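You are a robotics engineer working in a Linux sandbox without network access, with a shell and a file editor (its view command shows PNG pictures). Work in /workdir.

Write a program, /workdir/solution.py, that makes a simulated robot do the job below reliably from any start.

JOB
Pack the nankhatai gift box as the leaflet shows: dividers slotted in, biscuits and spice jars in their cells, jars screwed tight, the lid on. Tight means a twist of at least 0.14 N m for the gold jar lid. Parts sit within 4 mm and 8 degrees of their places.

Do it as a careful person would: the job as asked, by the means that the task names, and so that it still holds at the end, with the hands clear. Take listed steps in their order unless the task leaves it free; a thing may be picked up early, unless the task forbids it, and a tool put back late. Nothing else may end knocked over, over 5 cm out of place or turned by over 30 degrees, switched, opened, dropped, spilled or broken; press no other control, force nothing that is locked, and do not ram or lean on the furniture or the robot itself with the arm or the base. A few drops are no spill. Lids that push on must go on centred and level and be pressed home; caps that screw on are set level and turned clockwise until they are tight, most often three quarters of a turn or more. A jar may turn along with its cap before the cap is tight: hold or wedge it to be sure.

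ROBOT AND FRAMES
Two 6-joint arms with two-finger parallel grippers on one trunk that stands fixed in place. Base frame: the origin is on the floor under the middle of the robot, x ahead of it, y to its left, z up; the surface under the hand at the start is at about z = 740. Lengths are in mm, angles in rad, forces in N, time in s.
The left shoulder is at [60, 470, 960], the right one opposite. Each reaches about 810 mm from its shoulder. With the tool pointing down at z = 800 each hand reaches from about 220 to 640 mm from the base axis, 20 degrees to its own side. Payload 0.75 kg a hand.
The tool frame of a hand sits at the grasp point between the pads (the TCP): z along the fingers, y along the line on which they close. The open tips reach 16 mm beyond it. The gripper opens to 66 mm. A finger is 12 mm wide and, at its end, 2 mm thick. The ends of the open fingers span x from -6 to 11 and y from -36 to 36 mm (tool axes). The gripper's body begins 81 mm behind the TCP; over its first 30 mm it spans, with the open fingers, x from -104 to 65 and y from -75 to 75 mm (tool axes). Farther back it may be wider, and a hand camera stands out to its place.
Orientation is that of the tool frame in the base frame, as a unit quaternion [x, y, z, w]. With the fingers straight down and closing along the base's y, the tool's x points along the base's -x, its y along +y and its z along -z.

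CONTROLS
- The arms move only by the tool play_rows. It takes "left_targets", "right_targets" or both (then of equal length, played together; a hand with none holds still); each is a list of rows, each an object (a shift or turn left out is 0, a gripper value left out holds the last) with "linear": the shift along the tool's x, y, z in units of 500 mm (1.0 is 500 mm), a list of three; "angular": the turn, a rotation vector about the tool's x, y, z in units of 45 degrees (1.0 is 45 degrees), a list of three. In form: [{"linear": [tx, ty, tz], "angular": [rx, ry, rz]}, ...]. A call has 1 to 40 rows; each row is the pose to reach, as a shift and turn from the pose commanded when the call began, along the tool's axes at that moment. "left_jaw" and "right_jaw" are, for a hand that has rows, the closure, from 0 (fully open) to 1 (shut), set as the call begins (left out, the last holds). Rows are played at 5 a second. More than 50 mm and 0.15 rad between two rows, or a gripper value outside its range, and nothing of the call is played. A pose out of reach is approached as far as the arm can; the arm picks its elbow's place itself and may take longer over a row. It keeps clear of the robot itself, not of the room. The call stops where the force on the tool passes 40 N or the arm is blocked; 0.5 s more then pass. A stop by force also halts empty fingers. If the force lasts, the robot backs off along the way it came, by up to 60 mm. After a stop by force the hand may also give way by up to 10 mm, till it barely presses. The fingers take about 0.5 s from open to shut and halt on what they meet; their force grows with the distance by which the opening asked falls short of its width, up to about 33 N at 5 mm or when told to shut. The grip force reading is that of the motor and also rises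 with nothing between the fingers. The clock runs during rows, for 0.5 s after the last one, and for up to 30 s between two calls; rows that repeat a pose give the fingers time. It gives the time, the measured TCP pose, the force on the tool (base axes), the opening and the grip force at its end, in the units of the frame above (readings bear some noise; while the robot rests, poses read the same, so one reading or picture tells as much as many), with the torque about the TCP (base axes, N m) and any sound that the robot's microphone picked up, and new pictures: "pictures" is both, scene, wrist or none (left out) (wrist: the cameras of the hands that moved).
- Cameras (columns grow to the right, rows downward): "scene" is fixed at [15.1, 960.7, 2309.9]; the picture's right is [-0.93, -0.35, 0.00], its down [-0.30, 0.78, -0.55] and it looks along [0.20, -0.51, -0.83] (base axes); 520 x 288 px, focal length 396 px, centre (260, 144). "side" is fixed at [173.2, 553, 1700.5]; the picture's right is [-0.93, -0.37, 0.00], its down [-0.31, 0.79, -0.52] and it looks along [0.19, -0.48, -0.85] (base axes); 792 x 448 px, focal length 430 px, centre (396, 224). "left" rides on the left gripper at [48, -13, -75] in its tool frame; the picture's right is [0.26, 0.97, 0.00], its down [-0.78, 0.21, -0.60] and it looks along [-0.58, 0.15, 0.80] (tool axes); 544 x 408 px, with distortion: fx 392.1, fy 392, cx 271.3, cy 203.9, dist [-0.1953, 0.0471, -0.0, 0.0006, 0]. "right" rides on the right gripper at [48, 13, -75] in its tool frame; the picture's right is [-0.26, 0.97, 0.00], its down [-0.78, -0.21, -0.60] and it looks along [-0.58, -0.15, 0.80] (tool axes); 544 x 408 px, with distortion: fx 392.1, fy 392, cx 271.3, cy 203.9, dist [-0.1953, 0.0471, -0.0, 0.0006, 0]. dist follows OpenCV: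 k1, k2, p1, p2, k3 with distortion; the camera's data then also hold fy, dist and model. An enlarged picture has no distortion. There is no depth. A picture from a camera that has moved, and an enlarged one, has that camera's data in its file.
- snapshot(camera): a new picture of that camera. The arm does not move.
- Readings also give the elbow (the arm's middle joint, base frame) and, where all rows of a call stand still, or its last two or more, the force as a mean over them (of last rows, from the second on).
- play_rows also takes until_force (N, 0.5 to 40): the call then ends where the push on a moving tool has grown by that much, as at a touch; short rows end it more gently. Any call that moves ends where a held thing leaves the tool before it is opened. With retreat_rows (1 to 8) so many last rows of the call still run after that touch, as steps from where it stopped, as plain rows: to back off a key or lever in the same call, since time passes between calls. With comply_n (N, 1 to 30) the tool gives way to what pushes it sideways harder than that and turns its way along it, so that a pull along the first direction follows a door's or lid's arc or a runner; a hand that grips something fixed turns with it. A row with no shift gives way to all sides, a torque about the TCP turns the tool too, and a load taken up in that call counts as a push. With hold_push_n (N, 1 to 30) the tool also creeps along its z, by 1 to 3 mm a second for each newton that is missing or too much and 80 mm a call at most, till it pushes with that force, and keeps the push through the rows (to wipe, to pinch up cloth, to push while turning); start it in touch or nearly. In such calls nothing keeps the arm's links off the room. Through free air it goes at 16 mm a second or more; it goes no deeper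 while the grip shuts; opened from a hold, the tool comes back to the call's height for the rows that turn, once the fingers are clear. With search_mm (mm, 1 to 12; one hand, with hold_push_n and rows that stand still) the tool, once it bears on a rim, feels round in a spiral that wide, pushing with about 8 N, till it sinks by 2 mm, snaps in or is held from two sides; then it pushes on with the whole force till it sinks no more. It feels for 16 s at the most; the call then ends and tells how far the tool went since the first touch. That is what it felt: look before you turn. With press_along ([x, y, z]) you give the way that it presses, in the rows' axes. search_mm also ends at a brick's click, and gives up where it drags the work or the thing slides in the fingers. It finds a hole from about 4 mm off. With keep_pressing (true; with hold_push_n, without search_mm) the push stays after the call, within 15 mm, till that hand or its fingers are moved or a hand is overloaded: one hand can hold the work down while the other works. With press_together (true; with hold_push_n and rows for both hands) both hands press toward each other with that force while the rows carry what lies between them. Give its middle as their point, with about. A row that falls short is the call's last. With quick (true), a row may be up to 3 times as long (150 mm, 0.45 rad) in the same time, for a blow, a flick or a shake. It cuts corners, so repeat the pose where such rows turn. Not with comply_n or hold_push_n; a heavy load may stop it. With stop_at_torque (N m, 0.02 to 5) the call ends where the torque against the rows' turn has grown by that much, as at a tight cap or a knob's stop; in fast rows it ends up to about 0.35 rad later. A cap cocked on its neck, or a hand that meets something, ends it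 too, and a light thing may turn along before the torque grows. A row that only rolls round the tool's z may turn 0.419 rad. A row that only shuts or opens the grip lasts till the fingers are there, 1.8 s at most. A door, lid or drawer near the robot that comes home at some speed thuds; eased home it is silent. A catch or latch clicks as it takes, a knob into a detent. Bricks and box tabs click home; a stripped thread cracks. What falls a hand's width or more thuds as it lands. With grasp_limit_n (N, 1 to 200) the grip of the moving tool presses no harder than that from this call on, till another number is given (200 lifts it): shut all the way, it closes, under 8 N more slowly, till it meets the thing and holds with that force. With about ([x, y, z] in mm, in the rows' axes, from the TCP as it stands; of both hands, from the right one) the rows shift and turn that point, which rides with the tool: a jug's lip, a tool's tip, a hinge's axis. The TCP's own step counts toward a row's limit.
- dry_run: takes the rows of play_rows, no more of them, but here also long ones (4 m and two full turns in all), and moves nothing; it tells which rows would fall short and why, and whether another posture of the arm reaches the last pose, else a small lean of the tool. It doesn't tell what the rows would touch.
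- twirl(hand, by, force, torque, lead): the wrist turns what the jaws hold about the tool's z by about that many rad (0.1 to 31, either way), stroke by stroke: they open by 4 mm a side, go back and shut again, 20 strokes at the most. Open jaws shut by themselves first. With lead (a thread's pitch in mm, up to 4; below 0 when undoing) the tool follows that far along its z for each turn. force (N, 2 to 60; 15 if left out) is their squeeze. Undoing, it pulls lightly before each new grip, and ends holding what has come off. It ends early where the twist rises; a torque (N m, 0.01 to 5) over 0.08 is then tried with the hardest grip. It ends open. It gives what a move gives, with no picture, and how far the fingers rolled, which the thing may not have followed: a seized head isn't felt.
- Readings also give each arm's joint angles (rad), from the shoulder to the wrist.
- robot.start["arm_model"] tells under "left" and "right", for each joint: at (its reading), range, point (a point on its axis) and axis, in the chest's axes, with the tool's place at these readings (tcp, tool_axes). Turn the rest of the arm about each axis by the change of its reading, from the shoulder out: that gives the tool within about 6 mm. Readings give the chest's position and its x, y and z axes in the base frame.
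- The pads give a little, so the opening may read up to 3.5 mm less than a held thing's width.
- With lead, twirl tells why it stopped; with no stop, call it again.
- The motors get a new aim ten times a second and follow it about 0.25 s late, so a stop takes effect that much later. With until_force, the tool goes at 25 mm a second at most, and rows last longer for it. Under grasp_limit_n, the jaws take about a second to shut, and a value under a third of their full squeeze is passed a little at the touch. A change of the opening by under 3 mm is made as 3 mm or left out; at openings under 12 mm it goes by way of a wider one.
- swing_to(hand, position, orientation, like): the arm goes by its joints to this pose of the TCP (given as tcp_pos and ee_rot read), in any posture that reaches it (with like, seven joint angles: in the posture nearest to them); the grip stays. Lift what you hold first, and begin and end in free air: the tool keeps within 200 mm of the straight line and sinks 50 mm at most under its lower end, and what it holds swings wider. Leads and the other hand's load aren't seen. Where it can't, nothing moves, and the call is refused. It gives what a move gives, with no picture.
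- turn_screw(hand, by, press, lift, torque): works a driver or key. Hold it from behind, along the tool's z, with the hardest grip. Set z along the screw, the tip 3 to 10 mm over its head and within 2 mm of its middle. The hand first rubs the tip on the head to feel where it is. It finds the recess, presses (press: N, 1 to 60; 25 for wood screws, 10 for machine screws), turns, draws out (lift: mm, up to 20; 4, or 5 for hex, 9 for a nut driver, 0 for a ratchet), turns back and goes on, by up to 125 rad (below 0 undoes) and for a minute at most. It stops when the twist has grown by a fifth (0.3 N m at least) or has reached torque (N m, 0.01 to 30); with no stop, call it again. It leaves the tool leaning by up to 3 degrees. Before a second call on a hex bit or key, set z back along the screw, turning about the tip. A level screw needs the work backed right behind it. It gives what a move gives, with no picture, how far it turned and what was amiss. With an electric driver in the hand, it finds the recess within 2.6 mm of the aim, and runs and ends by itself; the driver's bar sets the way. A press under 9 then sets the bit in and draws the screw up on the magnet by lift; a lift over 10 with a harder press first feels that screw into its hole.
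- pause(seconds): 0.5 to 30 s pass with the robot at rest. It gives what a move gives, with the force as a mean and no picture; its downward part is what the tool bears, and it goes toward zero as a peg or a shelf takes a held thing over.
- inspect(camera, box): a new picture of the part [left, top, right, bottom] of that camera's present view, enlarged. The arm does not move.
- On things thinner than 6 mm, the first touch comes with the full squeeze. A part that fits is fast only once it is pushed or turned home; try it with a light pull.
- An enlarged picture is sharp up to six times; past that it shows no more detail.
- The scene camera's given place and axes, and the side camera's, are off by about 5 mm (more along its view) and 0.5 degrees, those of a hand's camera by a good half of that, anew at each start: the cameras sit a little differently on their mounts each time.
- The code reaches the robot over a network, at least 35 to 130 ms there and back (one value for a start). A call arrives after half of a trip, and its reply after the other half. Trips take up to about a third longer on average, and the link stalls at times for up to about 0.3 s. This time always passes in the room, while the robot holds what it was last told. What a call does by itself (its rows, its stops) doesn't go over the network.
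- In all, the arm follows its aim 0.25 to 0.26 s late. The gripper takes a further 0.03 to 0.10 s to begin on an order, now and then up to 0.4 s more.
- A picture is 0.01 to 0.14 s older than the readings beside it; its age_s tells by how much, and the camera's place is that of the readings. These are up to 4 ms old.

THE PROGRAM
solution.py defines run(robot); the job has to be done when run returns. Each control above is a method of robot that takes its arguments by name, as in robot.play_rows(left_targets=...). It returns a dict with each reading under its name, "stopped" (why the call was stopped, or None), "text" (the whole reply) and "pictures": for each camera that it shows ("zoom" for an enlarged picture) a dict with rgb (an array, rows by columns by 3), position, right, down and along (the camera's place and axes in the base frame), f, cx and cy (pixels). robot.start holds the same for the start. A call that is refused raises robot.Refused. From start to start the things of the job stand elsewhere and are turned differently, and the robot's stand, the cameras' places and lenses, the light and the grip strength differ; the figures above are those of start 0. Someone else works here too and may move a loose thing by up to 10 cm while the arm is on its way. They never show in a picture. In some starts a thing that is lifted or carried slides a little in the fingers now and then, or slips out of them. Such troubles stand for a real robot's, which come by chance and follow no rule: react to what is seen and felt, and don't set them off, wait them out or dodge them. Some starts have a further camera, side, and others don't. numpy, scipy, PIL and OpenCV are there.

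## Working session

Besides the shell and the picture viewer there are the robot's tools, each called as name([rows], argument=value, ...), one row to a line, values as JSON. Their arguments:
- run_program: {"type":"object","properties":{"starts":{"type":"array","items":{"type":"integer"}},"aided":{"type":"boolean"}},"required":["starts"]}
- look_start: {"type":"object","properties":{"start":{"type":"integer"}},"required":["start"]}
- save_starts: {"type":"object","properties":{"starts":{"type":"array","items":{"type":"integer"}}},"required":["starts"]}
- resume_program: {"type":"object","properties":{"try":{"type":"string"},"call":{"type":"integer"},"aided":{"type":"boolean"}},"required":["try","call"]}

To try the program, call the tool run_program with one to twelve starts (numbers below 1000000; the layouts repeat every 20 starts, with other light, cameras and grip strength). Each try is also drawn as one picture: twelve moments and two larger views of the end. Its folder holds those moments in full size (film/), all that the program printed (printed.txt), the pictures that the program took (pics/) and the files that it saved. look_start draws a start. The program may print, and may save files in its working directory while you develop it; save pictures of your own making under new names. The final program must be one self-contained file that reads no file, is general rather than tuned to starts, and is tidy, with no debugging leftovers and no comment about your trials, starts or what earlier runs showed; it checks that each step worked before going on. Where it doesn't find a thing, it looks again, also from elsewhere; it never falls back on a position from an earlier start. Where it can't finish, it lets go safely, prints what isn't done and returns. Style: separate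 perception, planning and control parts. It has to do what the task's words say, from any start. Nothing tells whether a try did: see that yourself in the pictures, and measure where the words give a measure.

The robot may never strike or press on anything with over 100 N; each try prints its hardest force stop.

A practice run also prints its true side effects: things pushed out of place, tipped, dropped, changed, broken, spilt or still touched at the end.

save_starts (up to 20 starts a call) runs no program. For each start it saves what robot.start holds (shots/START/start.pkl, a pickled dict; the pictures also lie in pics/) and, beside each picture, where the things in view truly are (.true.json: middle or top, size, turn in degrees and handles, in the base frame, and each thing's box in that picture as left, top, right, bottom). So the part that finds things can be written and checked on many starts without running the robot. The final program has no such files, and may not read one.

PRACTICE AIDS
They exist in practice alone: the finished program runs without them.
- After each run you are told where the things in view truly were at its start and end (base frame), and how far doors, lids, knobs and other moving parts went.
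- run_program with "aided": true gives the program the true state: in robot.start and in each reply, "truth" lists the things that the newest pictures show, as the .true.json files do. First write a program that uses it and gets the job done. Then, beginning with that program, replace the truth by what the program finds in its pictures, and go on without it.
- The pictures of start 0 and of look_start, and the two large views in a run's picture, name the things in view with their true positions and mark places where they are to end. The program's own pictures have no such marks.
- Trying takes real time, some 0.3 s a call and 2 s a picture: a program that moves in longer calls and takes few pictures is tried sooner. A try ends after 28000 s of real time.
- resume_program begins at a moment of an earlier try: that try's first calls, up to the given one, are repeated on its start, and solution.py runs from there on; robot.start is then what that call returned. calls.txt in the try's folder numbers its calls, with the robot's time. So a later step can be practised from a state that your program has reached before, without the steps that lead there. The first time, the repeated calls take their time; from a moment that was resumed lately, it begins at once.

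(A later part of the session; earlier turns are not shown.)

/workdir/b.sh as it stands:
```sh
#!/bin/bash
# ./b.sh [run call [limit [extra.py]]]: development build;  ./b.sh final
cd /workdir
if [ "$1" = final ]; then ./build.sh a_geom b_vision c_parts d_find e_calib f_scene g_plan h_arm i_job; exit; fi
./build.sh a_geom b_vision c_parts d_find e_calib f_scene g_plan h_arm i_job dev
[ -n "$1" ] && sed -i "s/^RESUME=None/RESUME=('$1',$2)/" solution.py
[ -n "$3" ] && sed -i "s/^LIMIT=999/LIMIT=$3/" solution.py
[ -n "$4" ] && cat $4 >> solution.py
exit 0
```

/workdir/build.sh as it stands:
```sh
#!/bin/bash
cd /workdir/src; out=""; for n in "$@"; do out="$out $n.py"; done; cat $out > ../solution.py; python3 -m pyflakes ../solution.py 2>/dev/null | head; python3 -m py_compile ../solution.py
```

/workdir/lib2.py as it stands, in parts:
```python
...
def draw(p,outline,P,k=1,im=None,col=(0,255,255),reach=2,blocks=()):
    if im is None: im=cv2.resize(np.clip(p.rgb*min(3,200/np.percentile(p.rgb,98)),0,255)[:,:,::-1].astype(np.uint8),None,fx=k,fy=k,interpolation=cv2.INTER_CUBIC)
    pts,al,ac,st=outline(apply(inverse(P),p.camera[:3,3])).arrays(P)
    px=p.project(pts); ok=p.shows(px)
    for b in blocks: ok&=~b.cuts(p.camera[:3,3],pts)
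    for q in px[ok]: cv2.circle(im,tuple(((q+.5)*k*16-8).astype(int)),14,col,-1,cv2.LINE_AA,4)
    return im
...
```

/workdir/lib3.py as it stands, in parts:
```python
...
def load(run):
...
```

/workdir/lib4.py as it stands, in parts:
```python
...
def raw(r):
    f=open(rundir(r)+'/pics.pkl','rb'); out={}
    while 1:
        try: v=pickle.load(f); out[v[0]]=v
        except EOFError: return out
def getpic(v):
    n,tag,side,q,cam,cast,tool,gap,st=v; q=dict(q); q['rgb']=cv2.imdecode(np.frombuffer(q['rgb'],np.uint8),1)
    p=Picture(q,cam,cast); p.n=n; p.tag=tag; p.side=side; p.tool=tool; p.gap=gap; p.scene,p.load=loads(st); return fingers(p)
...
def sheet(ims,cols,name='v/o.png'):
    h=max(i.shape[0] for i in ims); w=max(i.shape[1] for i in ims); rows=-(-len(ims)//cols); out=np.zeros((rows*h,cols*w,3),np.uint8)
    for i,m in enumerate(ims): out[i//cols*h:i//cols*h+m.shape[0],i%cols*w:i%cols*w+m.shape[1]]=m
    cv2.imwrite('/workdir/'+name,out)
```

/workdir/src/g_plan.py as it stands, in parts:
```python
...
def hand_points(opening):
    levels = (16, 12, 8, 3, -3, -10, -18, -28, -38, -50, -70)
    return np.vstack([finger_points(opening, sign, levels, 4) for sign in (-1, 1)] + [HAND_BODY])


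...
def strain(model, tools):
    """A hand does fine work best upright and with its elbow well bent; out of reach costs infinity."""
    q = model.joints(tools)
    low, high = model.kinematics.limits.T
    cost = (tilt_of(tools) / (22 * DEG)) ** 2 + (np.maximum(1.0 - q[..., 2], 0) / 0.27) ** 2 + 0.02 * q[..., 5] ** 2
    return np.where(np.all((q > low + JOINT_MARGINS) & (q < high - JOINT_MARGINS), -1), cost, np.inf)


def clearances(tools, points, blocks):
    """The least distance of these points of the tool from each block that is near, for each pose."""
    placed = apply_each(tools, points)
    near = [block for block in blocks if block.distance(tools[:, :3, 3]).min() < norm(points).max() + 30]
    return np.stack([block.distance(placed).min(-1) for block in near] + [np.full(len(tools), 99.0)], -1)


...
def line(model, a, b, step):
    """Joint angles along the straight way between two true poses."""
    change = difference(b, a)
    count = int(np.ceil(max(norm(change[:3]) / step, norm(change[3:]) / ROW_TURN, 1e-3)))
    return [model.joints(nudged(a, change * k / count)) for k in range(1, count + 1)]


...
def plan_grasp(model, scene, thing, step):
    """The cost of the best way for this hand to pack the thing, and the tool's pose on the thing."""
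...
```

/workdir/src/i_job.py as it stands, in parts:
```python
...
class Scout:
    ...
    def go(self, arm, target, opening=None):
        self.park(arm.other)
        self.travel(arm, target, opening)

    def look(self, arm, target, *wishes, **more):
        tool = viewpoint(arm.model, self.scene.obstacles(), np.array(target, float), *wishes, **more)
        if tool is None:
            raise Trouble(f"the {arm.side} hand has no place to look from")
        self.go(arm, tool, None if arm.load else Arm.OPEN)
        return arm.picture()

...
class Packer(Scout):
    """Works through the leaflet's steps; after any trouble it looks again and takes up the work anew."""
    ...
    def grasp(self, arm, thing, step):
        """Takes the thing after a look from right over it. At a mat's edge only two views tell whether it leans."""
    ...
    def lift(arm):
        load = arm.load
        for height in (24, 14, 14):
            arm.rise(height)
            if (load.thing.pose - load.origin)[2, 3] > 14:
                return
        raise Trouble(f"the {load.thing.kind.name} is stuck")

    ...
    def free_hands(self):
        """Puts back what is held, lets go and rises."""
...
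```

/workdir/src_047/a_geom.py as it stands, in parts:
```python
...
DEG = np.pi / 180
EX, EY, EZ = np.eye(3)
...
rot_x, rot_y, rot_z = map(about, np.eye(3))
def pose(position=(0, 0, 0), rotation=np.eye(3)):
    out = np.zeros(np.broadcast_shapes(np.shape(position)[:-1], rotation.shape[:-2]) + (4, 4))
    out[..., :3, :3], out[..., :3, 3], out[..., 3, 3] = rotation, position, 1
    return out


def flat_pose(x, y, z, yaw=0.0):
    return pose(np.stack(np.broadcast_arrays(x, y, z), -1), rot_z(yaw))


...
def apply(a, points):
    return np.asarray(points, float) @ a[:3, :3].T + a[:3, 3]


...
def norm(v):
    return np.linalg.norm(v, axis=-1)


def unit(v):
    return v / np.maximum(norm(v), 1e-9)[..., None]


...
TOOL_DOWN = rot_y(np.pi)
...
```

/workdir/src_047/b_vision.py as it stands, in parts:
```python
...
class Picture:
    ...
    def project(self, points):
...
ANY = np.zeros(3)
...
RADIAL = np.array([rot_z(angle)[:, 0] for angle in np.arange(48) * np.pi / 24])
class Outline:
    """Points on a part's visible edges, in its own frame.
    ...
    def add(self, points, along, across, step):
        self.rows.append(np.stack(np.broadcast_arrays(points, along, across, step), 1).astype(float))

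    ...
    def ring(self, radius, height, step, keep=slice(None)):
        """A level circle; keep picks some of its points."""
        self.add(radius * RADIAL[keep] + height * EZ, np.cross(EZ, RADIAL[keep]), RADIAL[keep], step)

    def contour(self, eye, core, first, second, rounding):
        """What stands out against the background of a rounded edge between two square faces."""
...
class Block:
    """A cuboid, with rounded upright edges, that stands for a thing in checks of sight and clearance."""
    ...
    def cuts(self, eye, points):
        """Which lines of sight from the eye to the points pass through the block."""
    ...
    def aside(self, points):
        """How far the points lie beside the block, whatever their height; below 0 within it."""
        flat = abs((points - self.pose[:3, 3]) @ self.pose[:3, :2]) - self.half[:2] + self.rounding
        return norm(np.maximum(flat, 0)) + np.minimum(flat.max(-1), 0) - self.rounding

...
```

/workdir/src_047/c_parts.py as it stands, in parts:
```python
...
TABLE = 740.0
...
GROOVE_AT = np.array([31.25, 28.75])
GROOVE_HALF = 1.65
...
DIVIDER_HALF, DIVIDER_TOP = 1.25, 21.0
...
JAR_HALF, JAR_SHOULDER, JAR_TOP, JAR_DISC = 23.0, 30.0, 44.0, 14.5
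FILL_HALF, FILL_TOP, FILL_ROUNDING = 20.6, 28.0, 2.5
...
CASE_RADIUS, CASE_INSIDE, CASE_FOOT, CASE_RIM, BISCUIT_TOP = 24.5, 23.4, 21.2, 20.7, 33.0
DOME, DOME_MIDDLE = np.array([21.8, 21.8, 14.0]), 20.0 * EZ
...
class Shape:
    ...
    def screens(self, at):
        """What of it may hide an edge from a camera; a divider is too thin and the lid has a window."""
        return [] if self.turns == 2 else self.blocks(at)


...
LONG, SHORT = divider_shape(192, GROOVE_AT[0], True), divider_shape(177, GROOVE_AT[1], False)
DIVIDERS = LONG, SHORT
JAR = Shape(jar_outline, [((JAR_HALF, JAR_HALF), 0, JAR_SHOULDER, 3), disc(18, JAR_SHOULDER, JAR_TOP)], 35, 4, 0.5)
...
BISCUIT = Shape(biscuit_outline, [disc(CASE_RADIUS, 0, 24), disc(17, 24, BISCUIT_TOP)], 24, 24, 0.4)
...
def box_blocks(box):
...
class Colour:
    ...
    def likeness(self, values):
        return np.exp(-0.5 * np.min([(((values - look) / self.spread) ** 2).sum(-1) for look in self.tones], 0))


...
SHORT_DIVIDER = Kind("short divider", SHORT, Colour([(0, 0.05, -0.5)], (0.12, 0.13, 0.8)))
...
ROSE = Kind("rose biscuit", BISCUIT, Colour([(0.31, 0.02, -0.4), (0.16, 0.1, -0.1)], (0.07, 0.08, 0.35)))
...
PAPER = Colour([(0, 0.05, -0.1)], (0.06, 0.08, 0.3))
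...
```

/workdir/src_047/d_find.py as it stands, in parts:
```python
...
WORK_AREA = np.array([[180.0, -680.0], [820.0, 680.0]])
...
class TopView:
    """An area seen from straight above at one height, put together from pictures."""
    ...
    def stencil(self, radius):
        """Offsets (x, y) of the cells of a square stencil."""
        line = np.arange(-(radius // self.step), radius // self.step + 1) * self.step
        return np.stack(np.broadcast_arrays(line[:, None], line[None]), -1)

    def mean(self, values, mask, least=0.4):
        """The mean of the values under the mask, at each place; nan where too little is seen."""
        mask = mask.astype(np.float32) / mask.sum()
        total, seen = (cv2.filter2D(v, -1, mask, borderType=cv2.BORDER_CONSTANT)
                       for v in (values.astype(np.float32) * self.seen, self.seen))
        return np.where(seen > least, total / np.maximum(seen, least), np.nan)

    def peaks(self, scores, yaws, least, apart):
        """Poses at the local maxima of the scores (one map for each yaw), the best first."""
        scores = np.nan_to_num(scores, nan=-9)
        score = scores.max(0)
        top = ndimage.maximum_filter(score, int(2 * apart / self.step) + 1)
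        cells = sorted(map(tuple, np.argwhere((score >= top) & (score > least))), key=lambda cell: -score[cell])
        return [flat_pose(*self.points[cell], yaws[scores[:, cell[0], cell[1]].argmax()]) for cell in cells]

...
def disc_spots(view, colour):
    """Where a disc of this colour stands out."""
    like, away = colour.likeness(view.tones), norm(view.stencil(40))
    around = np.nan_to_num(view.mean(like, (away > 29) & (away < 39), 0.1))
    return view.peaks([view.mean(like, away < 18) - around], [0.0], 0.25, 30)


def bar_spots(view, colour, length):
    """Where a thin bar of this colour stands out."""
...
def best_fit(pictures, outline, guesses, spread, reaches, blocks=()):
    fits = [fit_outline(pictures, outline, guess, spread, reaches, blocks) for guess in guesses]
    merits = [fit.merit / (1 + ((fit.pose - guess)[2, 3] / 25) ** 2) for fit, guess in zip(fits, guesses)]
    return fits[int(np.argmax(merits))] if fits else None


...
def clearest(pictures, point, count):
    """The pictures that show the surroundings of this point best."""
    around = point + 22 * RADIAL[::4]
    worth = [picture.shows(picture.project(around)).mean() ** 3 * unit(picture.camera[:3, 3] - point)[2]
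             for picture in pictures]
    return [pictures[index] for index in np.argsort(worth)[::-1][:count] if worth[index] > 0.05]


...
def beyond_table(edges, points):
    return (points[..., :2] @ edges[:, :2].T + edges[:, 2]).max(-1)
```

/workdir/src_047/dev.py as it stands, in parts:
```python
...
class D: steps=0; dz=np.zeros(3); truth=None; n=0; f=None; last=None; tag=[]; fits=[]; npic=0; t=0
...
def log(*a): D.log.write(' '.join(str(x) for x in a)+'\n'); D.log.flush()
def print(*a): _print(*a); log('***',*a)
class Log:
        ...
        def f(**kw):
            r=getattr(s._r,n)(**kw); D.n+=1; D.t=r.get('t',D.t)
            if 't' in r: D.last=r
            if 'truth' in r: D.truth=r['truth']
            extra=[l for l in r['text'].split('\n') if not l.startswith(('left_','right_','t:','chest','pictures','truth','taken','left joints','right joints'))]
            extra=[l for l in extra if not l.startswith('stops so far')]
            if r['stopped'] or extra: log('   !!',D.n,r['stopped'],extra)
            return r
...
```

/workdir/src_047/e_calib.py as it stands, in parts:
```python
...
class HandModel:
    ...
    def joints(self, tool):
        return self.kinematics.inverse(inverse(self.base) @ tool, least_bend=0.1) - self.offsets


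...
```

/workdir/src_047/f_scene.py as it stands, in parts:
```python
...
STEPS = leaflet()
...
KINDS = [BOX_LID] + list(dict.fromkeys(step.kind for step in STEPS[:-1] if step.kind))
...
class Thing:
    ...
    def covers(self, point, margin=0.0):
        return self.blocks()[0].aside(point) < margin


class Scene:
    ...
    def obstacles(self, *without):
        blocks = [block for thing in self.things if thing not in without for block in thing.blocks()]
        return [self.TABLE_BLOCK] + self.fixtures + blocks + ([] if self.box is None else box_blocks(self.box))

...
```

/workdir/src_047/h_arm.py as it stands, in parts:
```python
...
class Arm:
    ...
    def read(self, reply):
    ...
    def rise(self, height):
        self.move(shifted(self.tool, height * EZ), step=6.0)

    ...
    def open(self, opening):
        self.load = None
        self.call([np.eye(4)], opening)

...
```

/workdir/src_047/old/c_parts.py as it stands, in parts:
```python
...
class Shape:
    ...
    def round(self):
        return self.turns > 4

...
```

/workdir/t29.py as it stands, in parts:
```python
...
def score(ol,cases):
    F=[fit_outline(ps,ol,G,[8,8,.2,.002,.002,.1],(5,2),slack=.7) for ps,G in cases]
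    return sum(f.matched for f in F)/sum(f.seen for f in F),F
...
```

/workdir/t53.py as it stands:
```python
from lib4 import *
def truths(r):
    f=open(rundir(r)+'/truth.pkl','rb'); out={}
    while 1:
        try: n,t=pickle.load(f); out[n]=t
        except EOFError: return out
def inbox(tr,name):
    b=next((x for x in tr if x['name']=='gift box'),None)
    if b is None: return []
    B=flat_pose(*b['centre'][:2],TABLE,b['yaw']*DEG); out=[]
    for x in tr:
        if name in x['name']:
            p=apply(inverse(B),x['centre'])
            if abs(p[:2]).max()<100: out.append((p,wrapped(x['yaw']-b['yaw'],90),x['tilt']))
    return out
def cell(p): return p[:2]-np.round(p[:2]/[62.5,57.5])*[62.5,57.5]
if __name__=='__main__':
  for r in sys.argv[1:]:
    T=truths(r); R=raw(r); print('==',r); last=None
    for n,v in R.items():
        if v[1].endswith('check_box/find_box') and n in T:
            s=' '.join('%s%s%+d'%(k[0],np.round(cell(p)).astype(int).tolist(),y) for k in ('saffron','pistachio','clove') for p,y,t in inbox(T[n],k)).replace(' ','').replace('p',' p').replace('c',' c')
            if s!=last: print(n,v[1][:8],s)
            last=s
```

View /workdir/v/o.png

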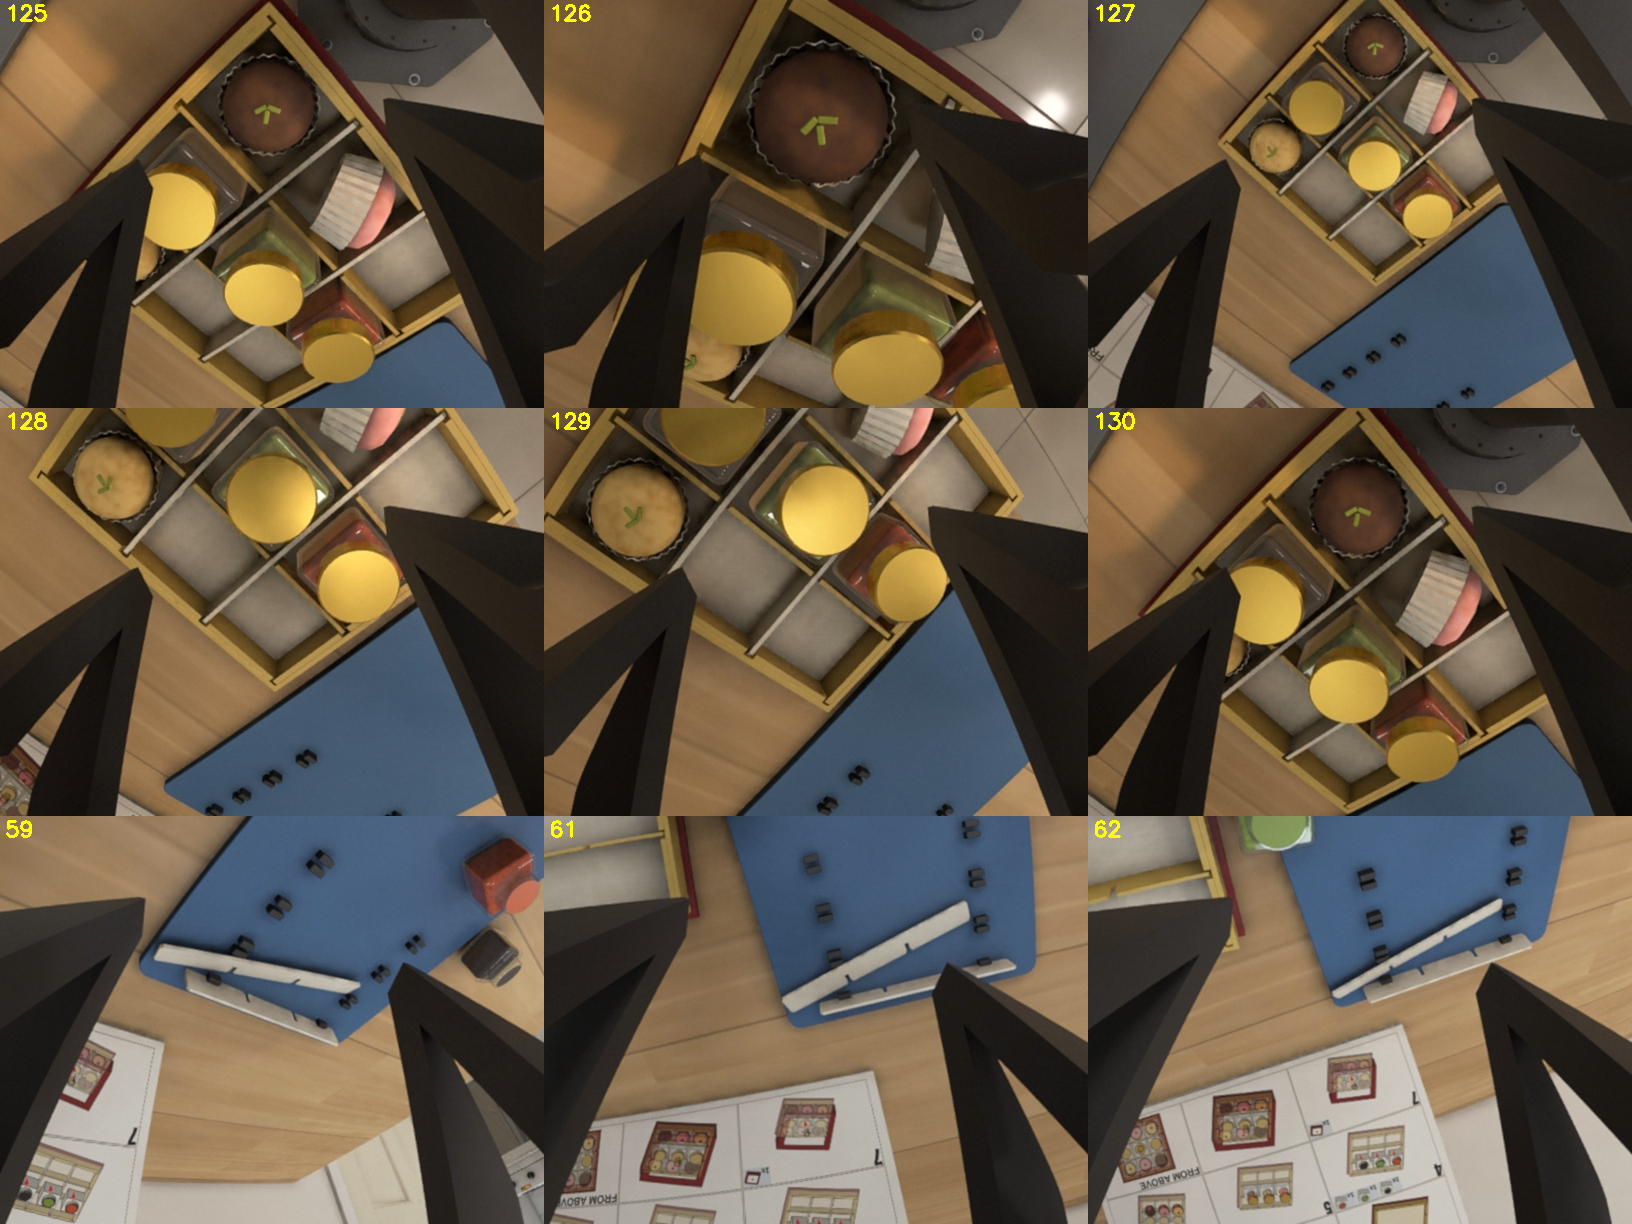

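```bash
cd /workdir; cat > xa.py <<'EOF'
def _exp(s):
    sc=s.scene; rng=np.random.default_rng(1); out=[]
    things=[t for t in sc.things if t.shape is JAR]+[t for t in sc.things if t.shape is SHORT]+[t for t in sc.things if t.shape is BISCUIT]+[t for t in sc.things if t.shape is LONG]
    for i,thing in enumerate(things):
        step=thing.packed or [x for x in STEPS if x.kind is thing.kind][0]; thing.packed=None
        try:
            arm=min(s.arms,key=lambda a:plan_grasp(a.model,sc,thing,step)[0])
            s.grasp(arm,thing,step); s.lift(arm); arm.rise(20); sgn=np.sign(arm.rest[1,3])
            for _ in range(3000):
                p=np.r_[rng.uniform(300,600),sgn*rng.uniform(-60,480),TABLE+20]
                if thing.shape is BISCUIT and i%3==0: p=apply(sc.box,[rng.choice([-62,0,62]),rng.choice([-57,57]),40])
                elif beyond_table(sc.edges,p)>-70 or min(b.aside(p) for b in sc.obstacles(thing)[1:] if b.half[2]>4.5 or b.half[0]==106)<(70 if thing.shape in DIVIDERS else 40): continue
                t=0.25 if thing.shape in DIVIDERS else rng.uniform(65,85)*DEG
                yaw=rng.uniform(-np.pi,np.pi)
                T=pose(p+(75+20*(i%3==0))*EZ,rot_z(yaw)@(rot_x(t) if thing.shape in DIVIDERS else rot_y(-t))@TOOL_DOWN)
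                if np.isfinite(strain(arm.model,T)) and arm.model.joints(T)[2]>.8 and arm.model.joints(T)[4]>.35 and clearances(T[None],hand_points(66),sc.obstacles(thing)).min()>8: break
            before=[x for x in D.truth]
            s.go(arm,T); arm.open(66); arm.rise(50); s.look(arm,p,340,-10)
            word=thing.kind.name
            ts=[x for x in D.truth if word in x['name']]; tr=min(ts,key=lambda x:norm((np.array(x['centre'])-p)[:2])); c=np.array(tr['centre'],float)
            log('DROP',word,p,tr['centre'],tr['yaw'],tr['tilt'],'p%d'%D.npic); n0=D.npic
            sc.things.remove(thing)
            for o,a in ((10,20),(10,-20)): s.look(arm,p,340,o,a)
            for o,a in ((-12,0),(30,0),(8,28),(8,-28)): s.look(arm,c,260 if thing.shape in DIVIDERS else 190,o,a)
            out.append((word,n0,tr,p)); pickle.dump(out,open('drops.pkl','wb'))
            half=np.array([90,12,6] if thing.shape in DIVIDERS else [26,26,26.]); sc.fixtures.append(Block(flat_pose(*c,tr['yaw']*DEG),half))
        except Trouble as e:
            log('FAIL',thing.kind.name,e); s.free_hands()
Packer.work=_exp
EOF
./b.sh 046_start209 246 99 xa.py
```

```text
(no output)
```

resume_program(try="046_start209", call=246, aided=true)

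```text
start 209: the program ran to its end; ended at 1158 s after 348 calls; force stops 0; side effects: none; picture: runs/048_start209/film.png
truly, at the start (base frame, mm): gift box middle [495.0, 24.0, 753.0], turned -88.0 degrees; long divider middle [480.0, 300.0, 758.0], turned -90.0 degrees; long divider middle [520.0, 300.0, 758.0], turned -90.0 degrees; short divider middle [560.0, 300.0, 758.0], turned -90.0 degrees; short divider middle [600.0, 300.0, 758.0], turned -90.0 degrees; square saffron jar middle [394.0, 353.0, 770.0], turned 165.0 degrees; square pistachio jar middle [400.0, 185.0, 770.0], turned 169.0 degrees; square clove jar middle [435.0, 446.0, 766.0], turned -164.0 degrees; cardamom biscuit case middle [401.0, -239.0, 764.0], turned -92.0 degrees; rose biscuit case middle [334.0, -155.0, 764.0], turned -92.0 degrees; cocoa biscuit case middle [401.0, -324.0, 764.0], turned -93.0 degrees; cocoa biscuit case middle [404.0, -157.0, 764.0], turned -92.0 degrees; rose biscuit case middle [426.0, -434.0, 756.0], turned -32.0 degrees; cardamom biscuit case middle [331.0, -236.0, 764.0], turned -92.0 degrees; gift box lid middle [546.0, -244.0, 786.0], turned -92.0 degrees; gold jar lid middle [298.0, 364.0, 754.0], turned 140.0 degrees
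truly, at the end (base frame, mm): gift box middle [379.0, 47.0, 753.0], turned -99.0 degrees; long divider middle [485.0, -392.0, 782.0], turned -58.0 degrees; long divider middle [479.0, 344.0, 753.0], turned 158.0 degrees; short divider middle [509.0, 206.0, 753.0], turned -156.0 degrees; short divider middle [365.0, 467.0, 746.0], turned -89.0 degrees; square saffron jar middle [491.0, 472.0, 763.0], turned -71.0 degrees; square pistachio jar middle [595.0, 346.0, 774.0], turned -82.0 degrees; square clove jar middle [398.0, -486.0, 763.0], turned -82.0 degrees; cardamom biscuit case middle [405.0, -204.0, 771.0], turned -66.0 degrees; rose biscuit case middle [575.0, 25.0, 763.0], turned -81.0 degrees; cocoa biscuit case middle [317.0, 44.0, 762.0], turned 126.0 degrees; cocoa biscuit case middle [339.0, -378.0, 758.0], turned -50.0 degrees; rose biscuit case middle [600.0, -446.0, 763.0], turned -23.0 degrees; cardamom biscuit case middle [340.0, 121.0, 769.0], turned -103.0 degrees; gift box lid middle [546.0, -244.0, 786.0], turned -92.0 degrees; gold jar lid middle [290.0, 365.0, 754.0], turned 140.0 degrees
Not done: long divider in its place; long divider in its place; short divider in its place; short divider in its place; saffron jar in its place; pistachio jar in its place; clove jar in its place; lid on the saffron jar; lid on the pistachio jar; lid on the clove jar; saffron jar screwed tight; pistachio jar screwed tight; clove jar screwed tight; cocoa biscuit in its place; rose biscuit in its place; cardamom biscuit in its place; cardamom biscuit in its place; rose biscuit in its place; cocoa biscuit in its place; box lid in its place.
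```

```bash
cd /workdir; grep "DROP\|FAIL\|!!" runs/048_start209/dev.txt | cut -c1-150; cat > t81.py <<'EOF'
from t53 import *
R=raw('048_start209'); ims=[]
for word,n0,tr,p in pickle.load(open('runs/048_start209/drops.pkl','rb')):
    for n in (n0,n0+3):
        P=getpic(R[n]); c=P.project(np.array(tr['centre'],float)).astype(int); im=cv2.copyMakeBorder(P.rgb[...,::-1].astype(np.uint8),200,200,200,200,0)
        r=130 if 'div' in word else 80; im=cv2.resize(im[c[1]+200-r:c[1]+200+r,c[0]+200-r:c[0]+200+r],(260,260)); ims.append(cv2.putText(im,'%d %s %d'%(n,word[:5],tr['tilt']),(5,20),0,.6,(0,255,255),2))
sheet(ims,6)
EOF
python3 t81.py
```

```text
DROP pistachio jar [588.5 331.4 760. ] [595.0, 346.0, 774.0] -82.0 160 p75
DROP clove jar [ 348.2 -463.8  760. ] [398.0, -486.0, 763.0] -82.0 90 p84
DROP saffron jar [492.4 400.4 760. ] [491.0, 472.0, 763.0] -71.0 90 p93
DROP short divider [358.9 477.9 760. ] [365.0, 467.0, 746.0] -89.0 90 p102
   !! 347 None ["left hand out of reach, approached as far as the arm can: row 22 (row 22: the arm would meet the robot's body; short by 4.0 mm and 0.
DROP short divider [506.9 210.2 760. ] [509.0, 206.0, 753.0] -156.0 98 p111
DROP rose biscuit [ 587.2 -455.2  760. ] [600.0, -446.0, 763.0] -23.0 80 p120
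   !! 416 None ['heard: thud']
DROP cardamom biscuit [315.5  57.4 780. ] [341.0, 121.0, 769.0] -103.0 80 p129
DROP cardamom biscuit [ 383.1 -237.2  760. ] [405.0, -204.0, 771.0] -67.0 80 p138
DROP rose biscuit [551.2  29.8 760. ] [575.0, 25.0, 763.0] -81.0 80 p147
   !! 495 None ['heard: thud']
DROP cocoa biscuit [315.5  57.4 780. ] [318.0, 44.0, 762.0] 126.0 180 p156
DROP cocoa biscuit [ 338.  -375.4  760. ] [339.0, -378.0, 758.0] -50.0 160 p165
   !! 533 None ["right hand out of reach, approached as far as the arm can: row 18 (row 18: the arm would meet the robot's body; short by 8.0 mm and 0
DROP long divider [468.5 360.  760. ] [479.0, 344.0, 753.0] 158.0 67 p174
DROP long divider [ 495.6 -450.8  760. ] [485.0, -392.0, 782.0] -58.0 76 p183
```

View /workdir/v/o.png

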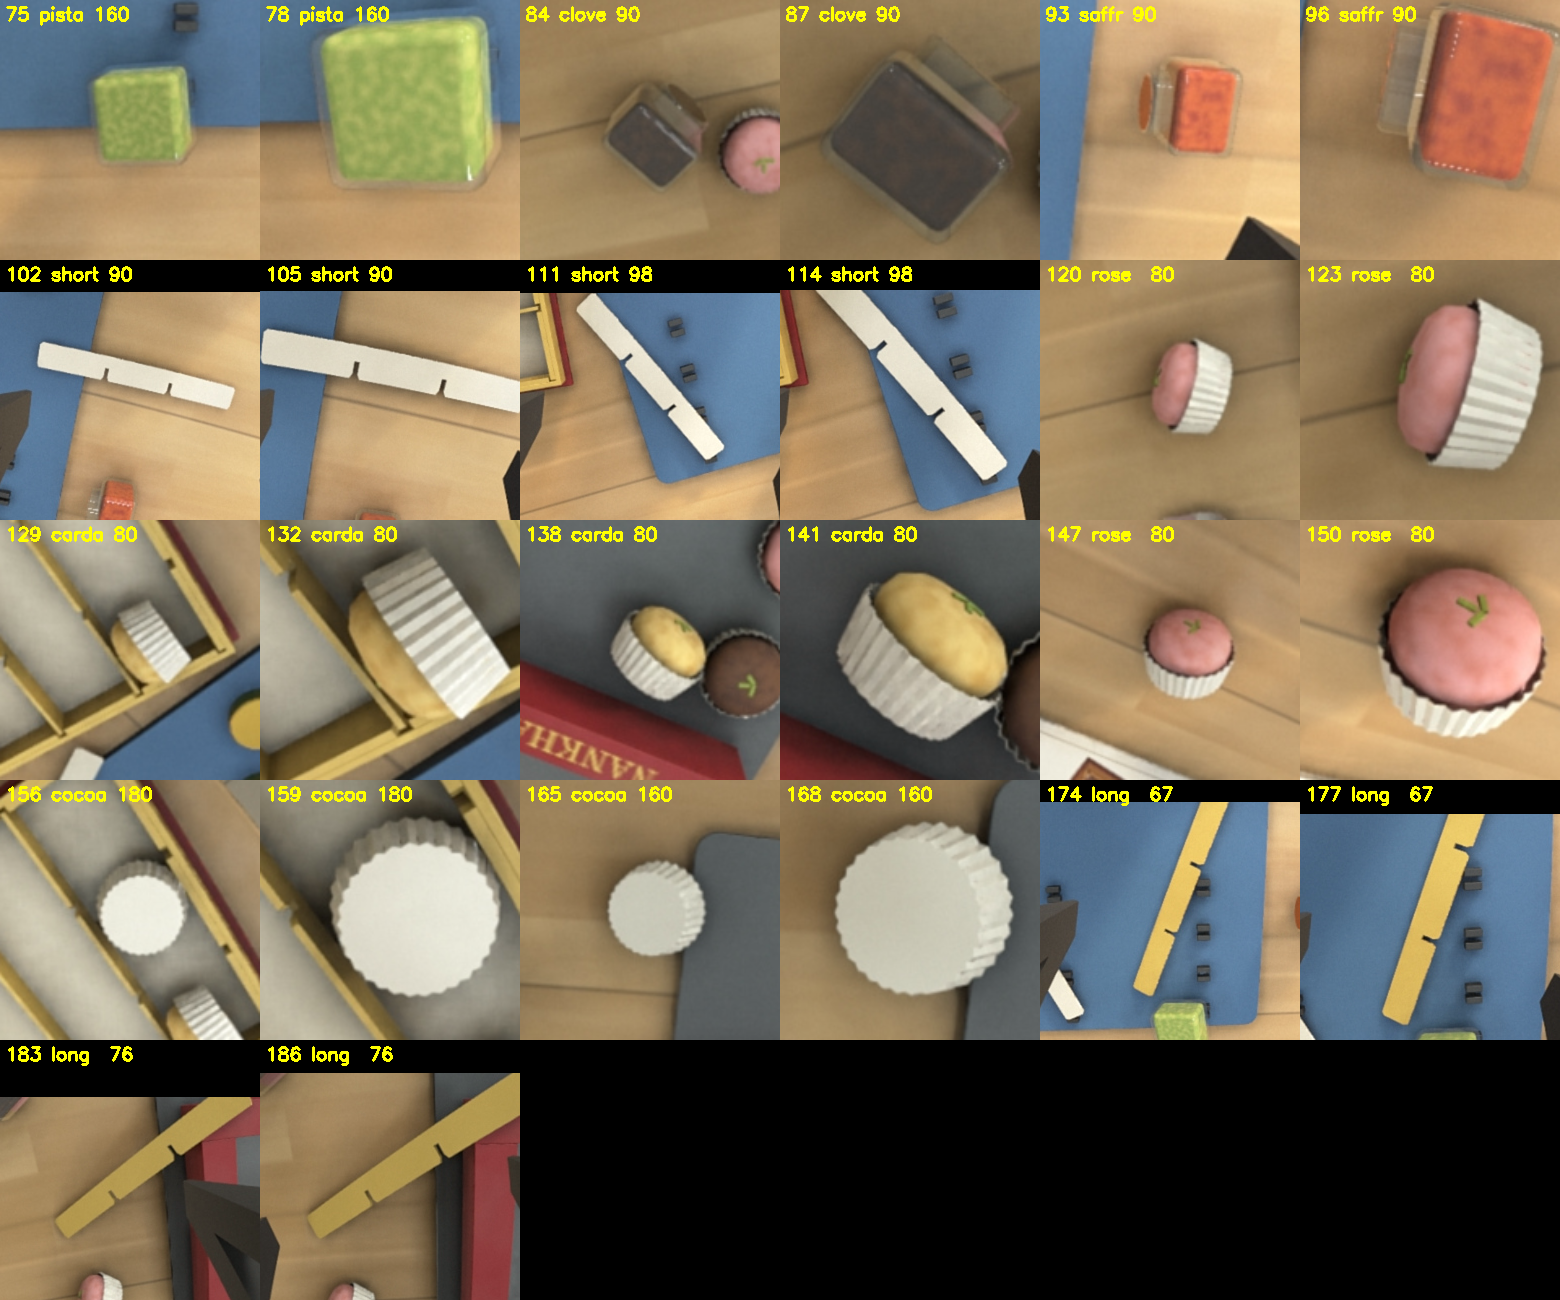

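```bash
cd /workdir; cat > f1.py <<'EOF'
def fallen_divider_outline(eye, length, notch_at, notches_up):
    out = Outline(norm(eye) / 45)
    face, end, up = np.copysign(DIVIDER_HALF, eye[1]) * EY, length / 2, EZ if notches_up else -EZ
    middle = face + DIVIDER_TOP / 2 * EZ
    for a, b in ((4 - end, -notch_at - 5), (5 - notch_at, notch_at - 5), (notch_at + 5, end - 4)):
        for side in (EZ, -EZ):
            out.line(middle + a * EX + DIVIDER_TOP / 2 * side, middle + b * EX + DIVIDER_TOP / 2 * side, side, ANY)
    for way in (EX, -EX):
        out.line(middle + end * way - 7 * EZ, middle + end * way + 7 * EZ, way, ANY, 1.5)
        for lip in (-1, 1):
            base = middle + notch_at * way + lip * GROOVE_HALF * EX
            out.line(base + 1.5 * up, base + 7.5 * up, -lip * EX, ANY, 1.5)
    return out


def fallen_jar_outline(eye):
    out = Outline()
    half, middle = np.array([FILL_HALF, FILL_HALF, 13.0]) - FILL_ROUNDING, (FILL_TOP - 13) * EZ
    for first, second in itertools.combinations(np.vstack([np.eye(3), -np.eye(3)]), 2):
        if first @ second == 0:
            along = np.outer(np.linspace(-0.85, 0.85, 9), np.cross(first, second))
            out.contour(eye, middle + half * (first + second + along), first, second, FILL_ROUNDING)
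    hidden = Block(pose(middle), half + FILL_ROUNDING).cuts(eye, JAR_DISC * RADIAL + JAR_TOP * EZ)
    out.ring(JAR_DISC, JAR_TOP, ANY, ~hidden)
    return out


def dome_contour(eye):
    """Points where the biscuit's dome stands out, the contour's direction and the way outward."""
    sight = (eye - DOME_MIDDLE) / DOME
    axis, near = unit(sight), 1 / norm(sight)
    first = unit(np.cross(axis, EX + 0.1 * EY))
    radial = RADIAL[:, :2] @ [first, np.cross(axis, first)]
    return ((near * axis + np.sqrt(1 - near ** 2) * radial) * DOME + DOME_MIDDLE,
            unit(np.cross(axis, radial) * DOME), unit(radial / DOME))


def fallen_biscuit_outline(eye):
    out = Outline(2.0)
    flare = (CASE_RADIUS - 0.5 - CASE_FOOT) / CASE_RIM
    facing = RADIAL @ eye > CASE_FOOT + flare * eye[2]
    out.ring(CASE_FOOT, 0, ANY, facing | (eye[2] < 0))
    out.ring(CASE_RADIUS - 0.5, CASE_RIM, ANY, facing | (eye[2] > 0.75 * norm(eye)))
    for radial in RADIAL[facing != np.roll(facing, 1)]:
        out.line(CASE_FOOT * radial, (CASE_RADIUS - 0.5) * radial + CASE_RIM * EZ, radial, ANY)
    points, along, across = dome_contour(eye)
    at_rim = norm((points + (eye - points) * ((CASE_RIM - points[:, 2:]) / (eye[2] - points[:, 2:])))[:, :2])
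    keep = (points[:, 2] > CASE_RIM) & ((eye[2] > CASE_RIM) | (at_rim > CASE_RADIUS + 1))
    out.add(points[keep], along[keep], across[keep], ANY)
    return out

OUT={LONG:lambda e:fallen_divider_outline(e,192,GROOVE_AT[0],True),SHORT:lambda e:fallen_divider_outline(e,177,GROOVE_AT[1],False),JAR:fallen_jar_outline,BISCUIT:fallen_biscuit_outline}
MID={LONG:10.5,SHORT:10.5,JAR:18,BISCUIT:16}
def cases():
    R=raw('048_start209'); out=[]
    for word,n0,tr,p in pickle.load(open('runs/048_start209/drops.pkl','rb')):
        kind=[k for k in KINDS if k.name==word][0]
        far=[getpic(R[n]) for n in range(n0,n0+3)]; near=[getpic(R[n]) for n in range(n0+3,n0+7)]
        out.append((n0,kind,np.array(tr['centre'],float),tr['tilt'],far,near,near[0].scene))
    R=raw('040_start163'); far=[getpic(R[n]) for n in (134,135)]; sc=far[0].scene
    out.append((134,ROSE,np.array([278,10,769.]),80,far,[getpic(R[n]) for n in (131,132,130)],sc))
    R=raw('040_start169'); far=[getpic(R[n]) for n in (66,67,68)]; sc=far[0].scene
    out.append((66,SHORT_DIVIDER,np.array([565,269,754.]),115,far,[getpic(R[n]) for n in (58,59,63)],sc))
    return out
EOF
cat > t82.py <<'EOF'
from t53 import *
exec(open('f1.py').read())
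for n0,kind,c,tilt,far,near,sc in cases():
    res=[]
    for col in [kind.colour]+[PAPER]*(kind.shape is BISCUIT):
        view=TopView(far,TABLE+6+(4 if kind.shape in DIVIDERS else 24))
        if kind.shape in DIVIDERS: spots=bar_spots(view,col,2*kind.shape.solids[0][0][0])
        else:
            like, away = col.likeness(view.tones), norm(view.stencil(40))
            around = np.nan_to_num(view.mean(like, (away > 29) & (away < 39), 0.1)); score=view.mean(like, away < 18) - around
            spots=view.peaks([score],[0.],0.04,30)
        spots=[s for s in spots if not any(t.covers(s[:3,3],8) for t in sc.things) and beyond_table(sc.edges,s[:3,3])<0]
        d=[norm((s[:3,3]-c)[:2]) for s in spots]; k=int(np.argmin(d)) if d else -1
        ix=tuple(((spots[k][:2,3]-WORK_AREA[0])/2).round().astype(int)) if d else 0
        res.append('rank %d/%d off %.0f'%(k,len(d),d[k] if d else -1)+('' if kind.shape in DIVIDERS or not d else ' score %.2f'%score[ix]))
    print(n0,kind.name,tilt,res)
EOF
python3 t82.py
```

```text
75 pistachio jar 160 ['rank 0/1 off 8 score 0.72']
84 clove jar 90 ['rank 0/11 off 4 score 0.82']
93 saffron jar 90 ['rank 0/2 off 13 score 0.56']
102 short divider 90 ['rank 0/31 off 15']
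111 short divider 98 ['rank 0/46 off 10']
120 rose biscuit 80 ['rank 0/5 off 6 score 0.50', 'rank 0/7 off 18 score 0.44']
129 cardamom biscuit 80 ['rank 1/19 off 47 score 0.23', 'rank 7/20 off 20 score 0.53']
138 cardamom biscuit 80 ['rank 0/14 off 13 score 0.49', 'rank 2/13 off 12 score 0.39']
147 rose biscuit 80 ['rank 0/19 off 10 score 0.57', 'rank 8/23 off 17 score 0.32']
156 cocoa biscuit 180 ['rank 1/7 off 58 score 0.19', 'rank 7/19 off 16 score 0.49']
165 cocoa biscuit 160 ['rank 10/12 off 86 score 0.06', 'rank 1/12 off 7 score 0.80']
174 long divider 67 ['rank 0/23 off 13']
183 long divider 76 ['rank 0/11 off 21']
134 rose biscuit 80 ['rank 0/5 off 6 score 0.47', 'rank 2/5 off 20 score 0.37']
66 short divider 115 ['rank 0/42 off 16']
```

```bash
cd /workdir; cat >> f1.py <<'EOF'

def fit_fallen(pictures, shape, spot, blocks, reaches=(14, 9, 5, 3, 2)):
    if shape in DIVIDERS:
        guesses = [spot @ pose((along, 0, 0), rot_x(side * np.pi / 2)) for along in (-16, -8, 0, 8, 16) for side in (1, -1)]
    else:
        guesses = [spot @ pose(rotation=rot_z(yaw * DEG) @ rot_y(tilt * DEG))
                   for tilt, step in ((85, 30), (130, 60), (175, 120)) for yaw in range(0, 360, step)]
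    return best_fit(pictures, OUT[shape], [guess @ pose(-MID[shape] * EZ) for guess in guesses], [12, 12, 10, .3, .3, .3], reaches, blocks)
def show(p,kind,P,c,k=1):
    im=draw(p,OUT[kind.shape],P,1,None,(0,255,0)); c=p.project(c).astype(int); im=cv2.copyMakeBorder(im,300,300,300,300,0); r=150 if kind.shape in DIVIDERS else 80
    return cv2.resize(im[c[1]+300-r:c[1]+300+r,c[0]+300-r:c[0]+300+r],(260,260))
EOF
cat > t83.py <<'EOF'
from t53 import *
exec(open('f1.py').read()); ims=[]
for n0,kind,c,tilt,far,near,sc in cases():
    t0=time.time(); spots=[]
    for col,cnt in [(kind.colour,4)]+[(PAPER,8)]*(kind.shape is BISCUIT):
        view=TopView(far,TABLE+6+(4 if kind.shape in DIVIDERS else 22))
        sp=bar_spots(view,col,2*kind.shape.solids[0][0][0]) if kind.shape in DIVIDERS else disc_spots(view,col)
        spots+=[s for s in sp if not any(t.covers(s[:3,3],8) for t in sc.things) and beyond_table(sc.edges,s[:3,3])<0 and clearest(far,s[:3,3],1)][:cnt]
    fits=[fit_fallen(clearest(far,s[:3,3],3),kind.shape,s,sc.screens()+box_blocks(sc.box)[1:]) for s in spots]
    fits.sort(key=lambda f:-f.merit)
    print(n0,kind.name,tilt,'%.0fs'%(time.time()-t0),['%d/%d off %.0f tilt %.0f'%(f.matched,f.seen,norm(apply(f.pose,MID[kind.shape]*EZ)-c),np.arccos(f.pose[2,2])/DEG) for f in fits[:4]],flush=True)
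    if fits: ims+=[show(far[0],kind,fits[0].pose,c),show(near[0],kind,fits[0].pose,c)]
sheet(ims,6)
EOF
python3 t83.py
```

```text
75 pistachio jar 160 2s ['172/191 off 13 tilt 161']
84 clove jar 90 5s ['177/306 off 4 tilt 93', '175/306 off 313 tilt 136', '166/295 off 340 tilt 93']
93 saffron jar 90 2s ['131/306 off 17 tilt 97']
102 short divider 90 4s ['246/246 off 15 tilt 93', '48/48 off 281 tilt 128', '48/48 off 281 tilt 128', '47/47 off 294 tilt 128']
111 short divider 98 5s ['220/239 off 11 tilt 90', '140/177 off 65 tilt 88', '40/41 off 279 tilt 54', '69/136 off 196 tilt 92']
120 rose biscuit 80 6s ['223/262 off 9 tilt 77', '222/264 off 9 tilt 77', '163/331 off 184 tilt 57', '144/285 off 223 tilt 111']
129 cardamom biscuit 80 10s ['163/303 off 14 tilt 120', '103/280 off 35 tilt 110', '108/321 off 145 tilt 88', '103/294 off 90 tilt 149']
138 cardamom biscuit 80 8s ['242/286 off 6 tilt 76', '219/285 off 6 tilt 76', '137/244 off 319 tilt 87', '99/291 off 324 tilt 71']
147 rose biscuit 80 9s ['280/308 off 10 tilt 76', '164/282 off 195 tilt 59', '138/281 off 156 tilt 95', '141/315 off 223 tilt 119']
156 cocoa biscuit 180 8s ['252/276 off 7 tilt 179', '147/307 off 82 tilt 109', '62/109 off 391 tilt 139', '99/287 off 116 tilt 59']
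165 cocoa biscuit 160 7s ['234/264 off 265 tilt 78', '229/283 off 6 tilt 159', '189/326 off 268 tilt 106', '139/246 off 414 tilt 57']
174 long divider 67 4s ['229/229 off 13 tilt 74', '30/32 off 222 tilt 88', '28/28 off 215 tilt 88', '14/14 off 214 tilt 90']
183 long divider 76 5s ['240/243 off 7 tilt 71', '117/250 off 57 tilt 14', '98/192 off 41 tilt 8', '57/134 off 62 tilt 25']
134 rose biscuit 80 3s ['139/166 off 4 tilt 77', '105/208 off 10 tilt 56', '69/114 off 403 tilt 101', '69/183 off 51 tilt 142']
66 short divider 115 5s ['244/246 off 14 tilt 74', '171/246 off 148 tilt 136', '128/169 off 201 tilt 135', '48/53 off 245 tilt 109']
```

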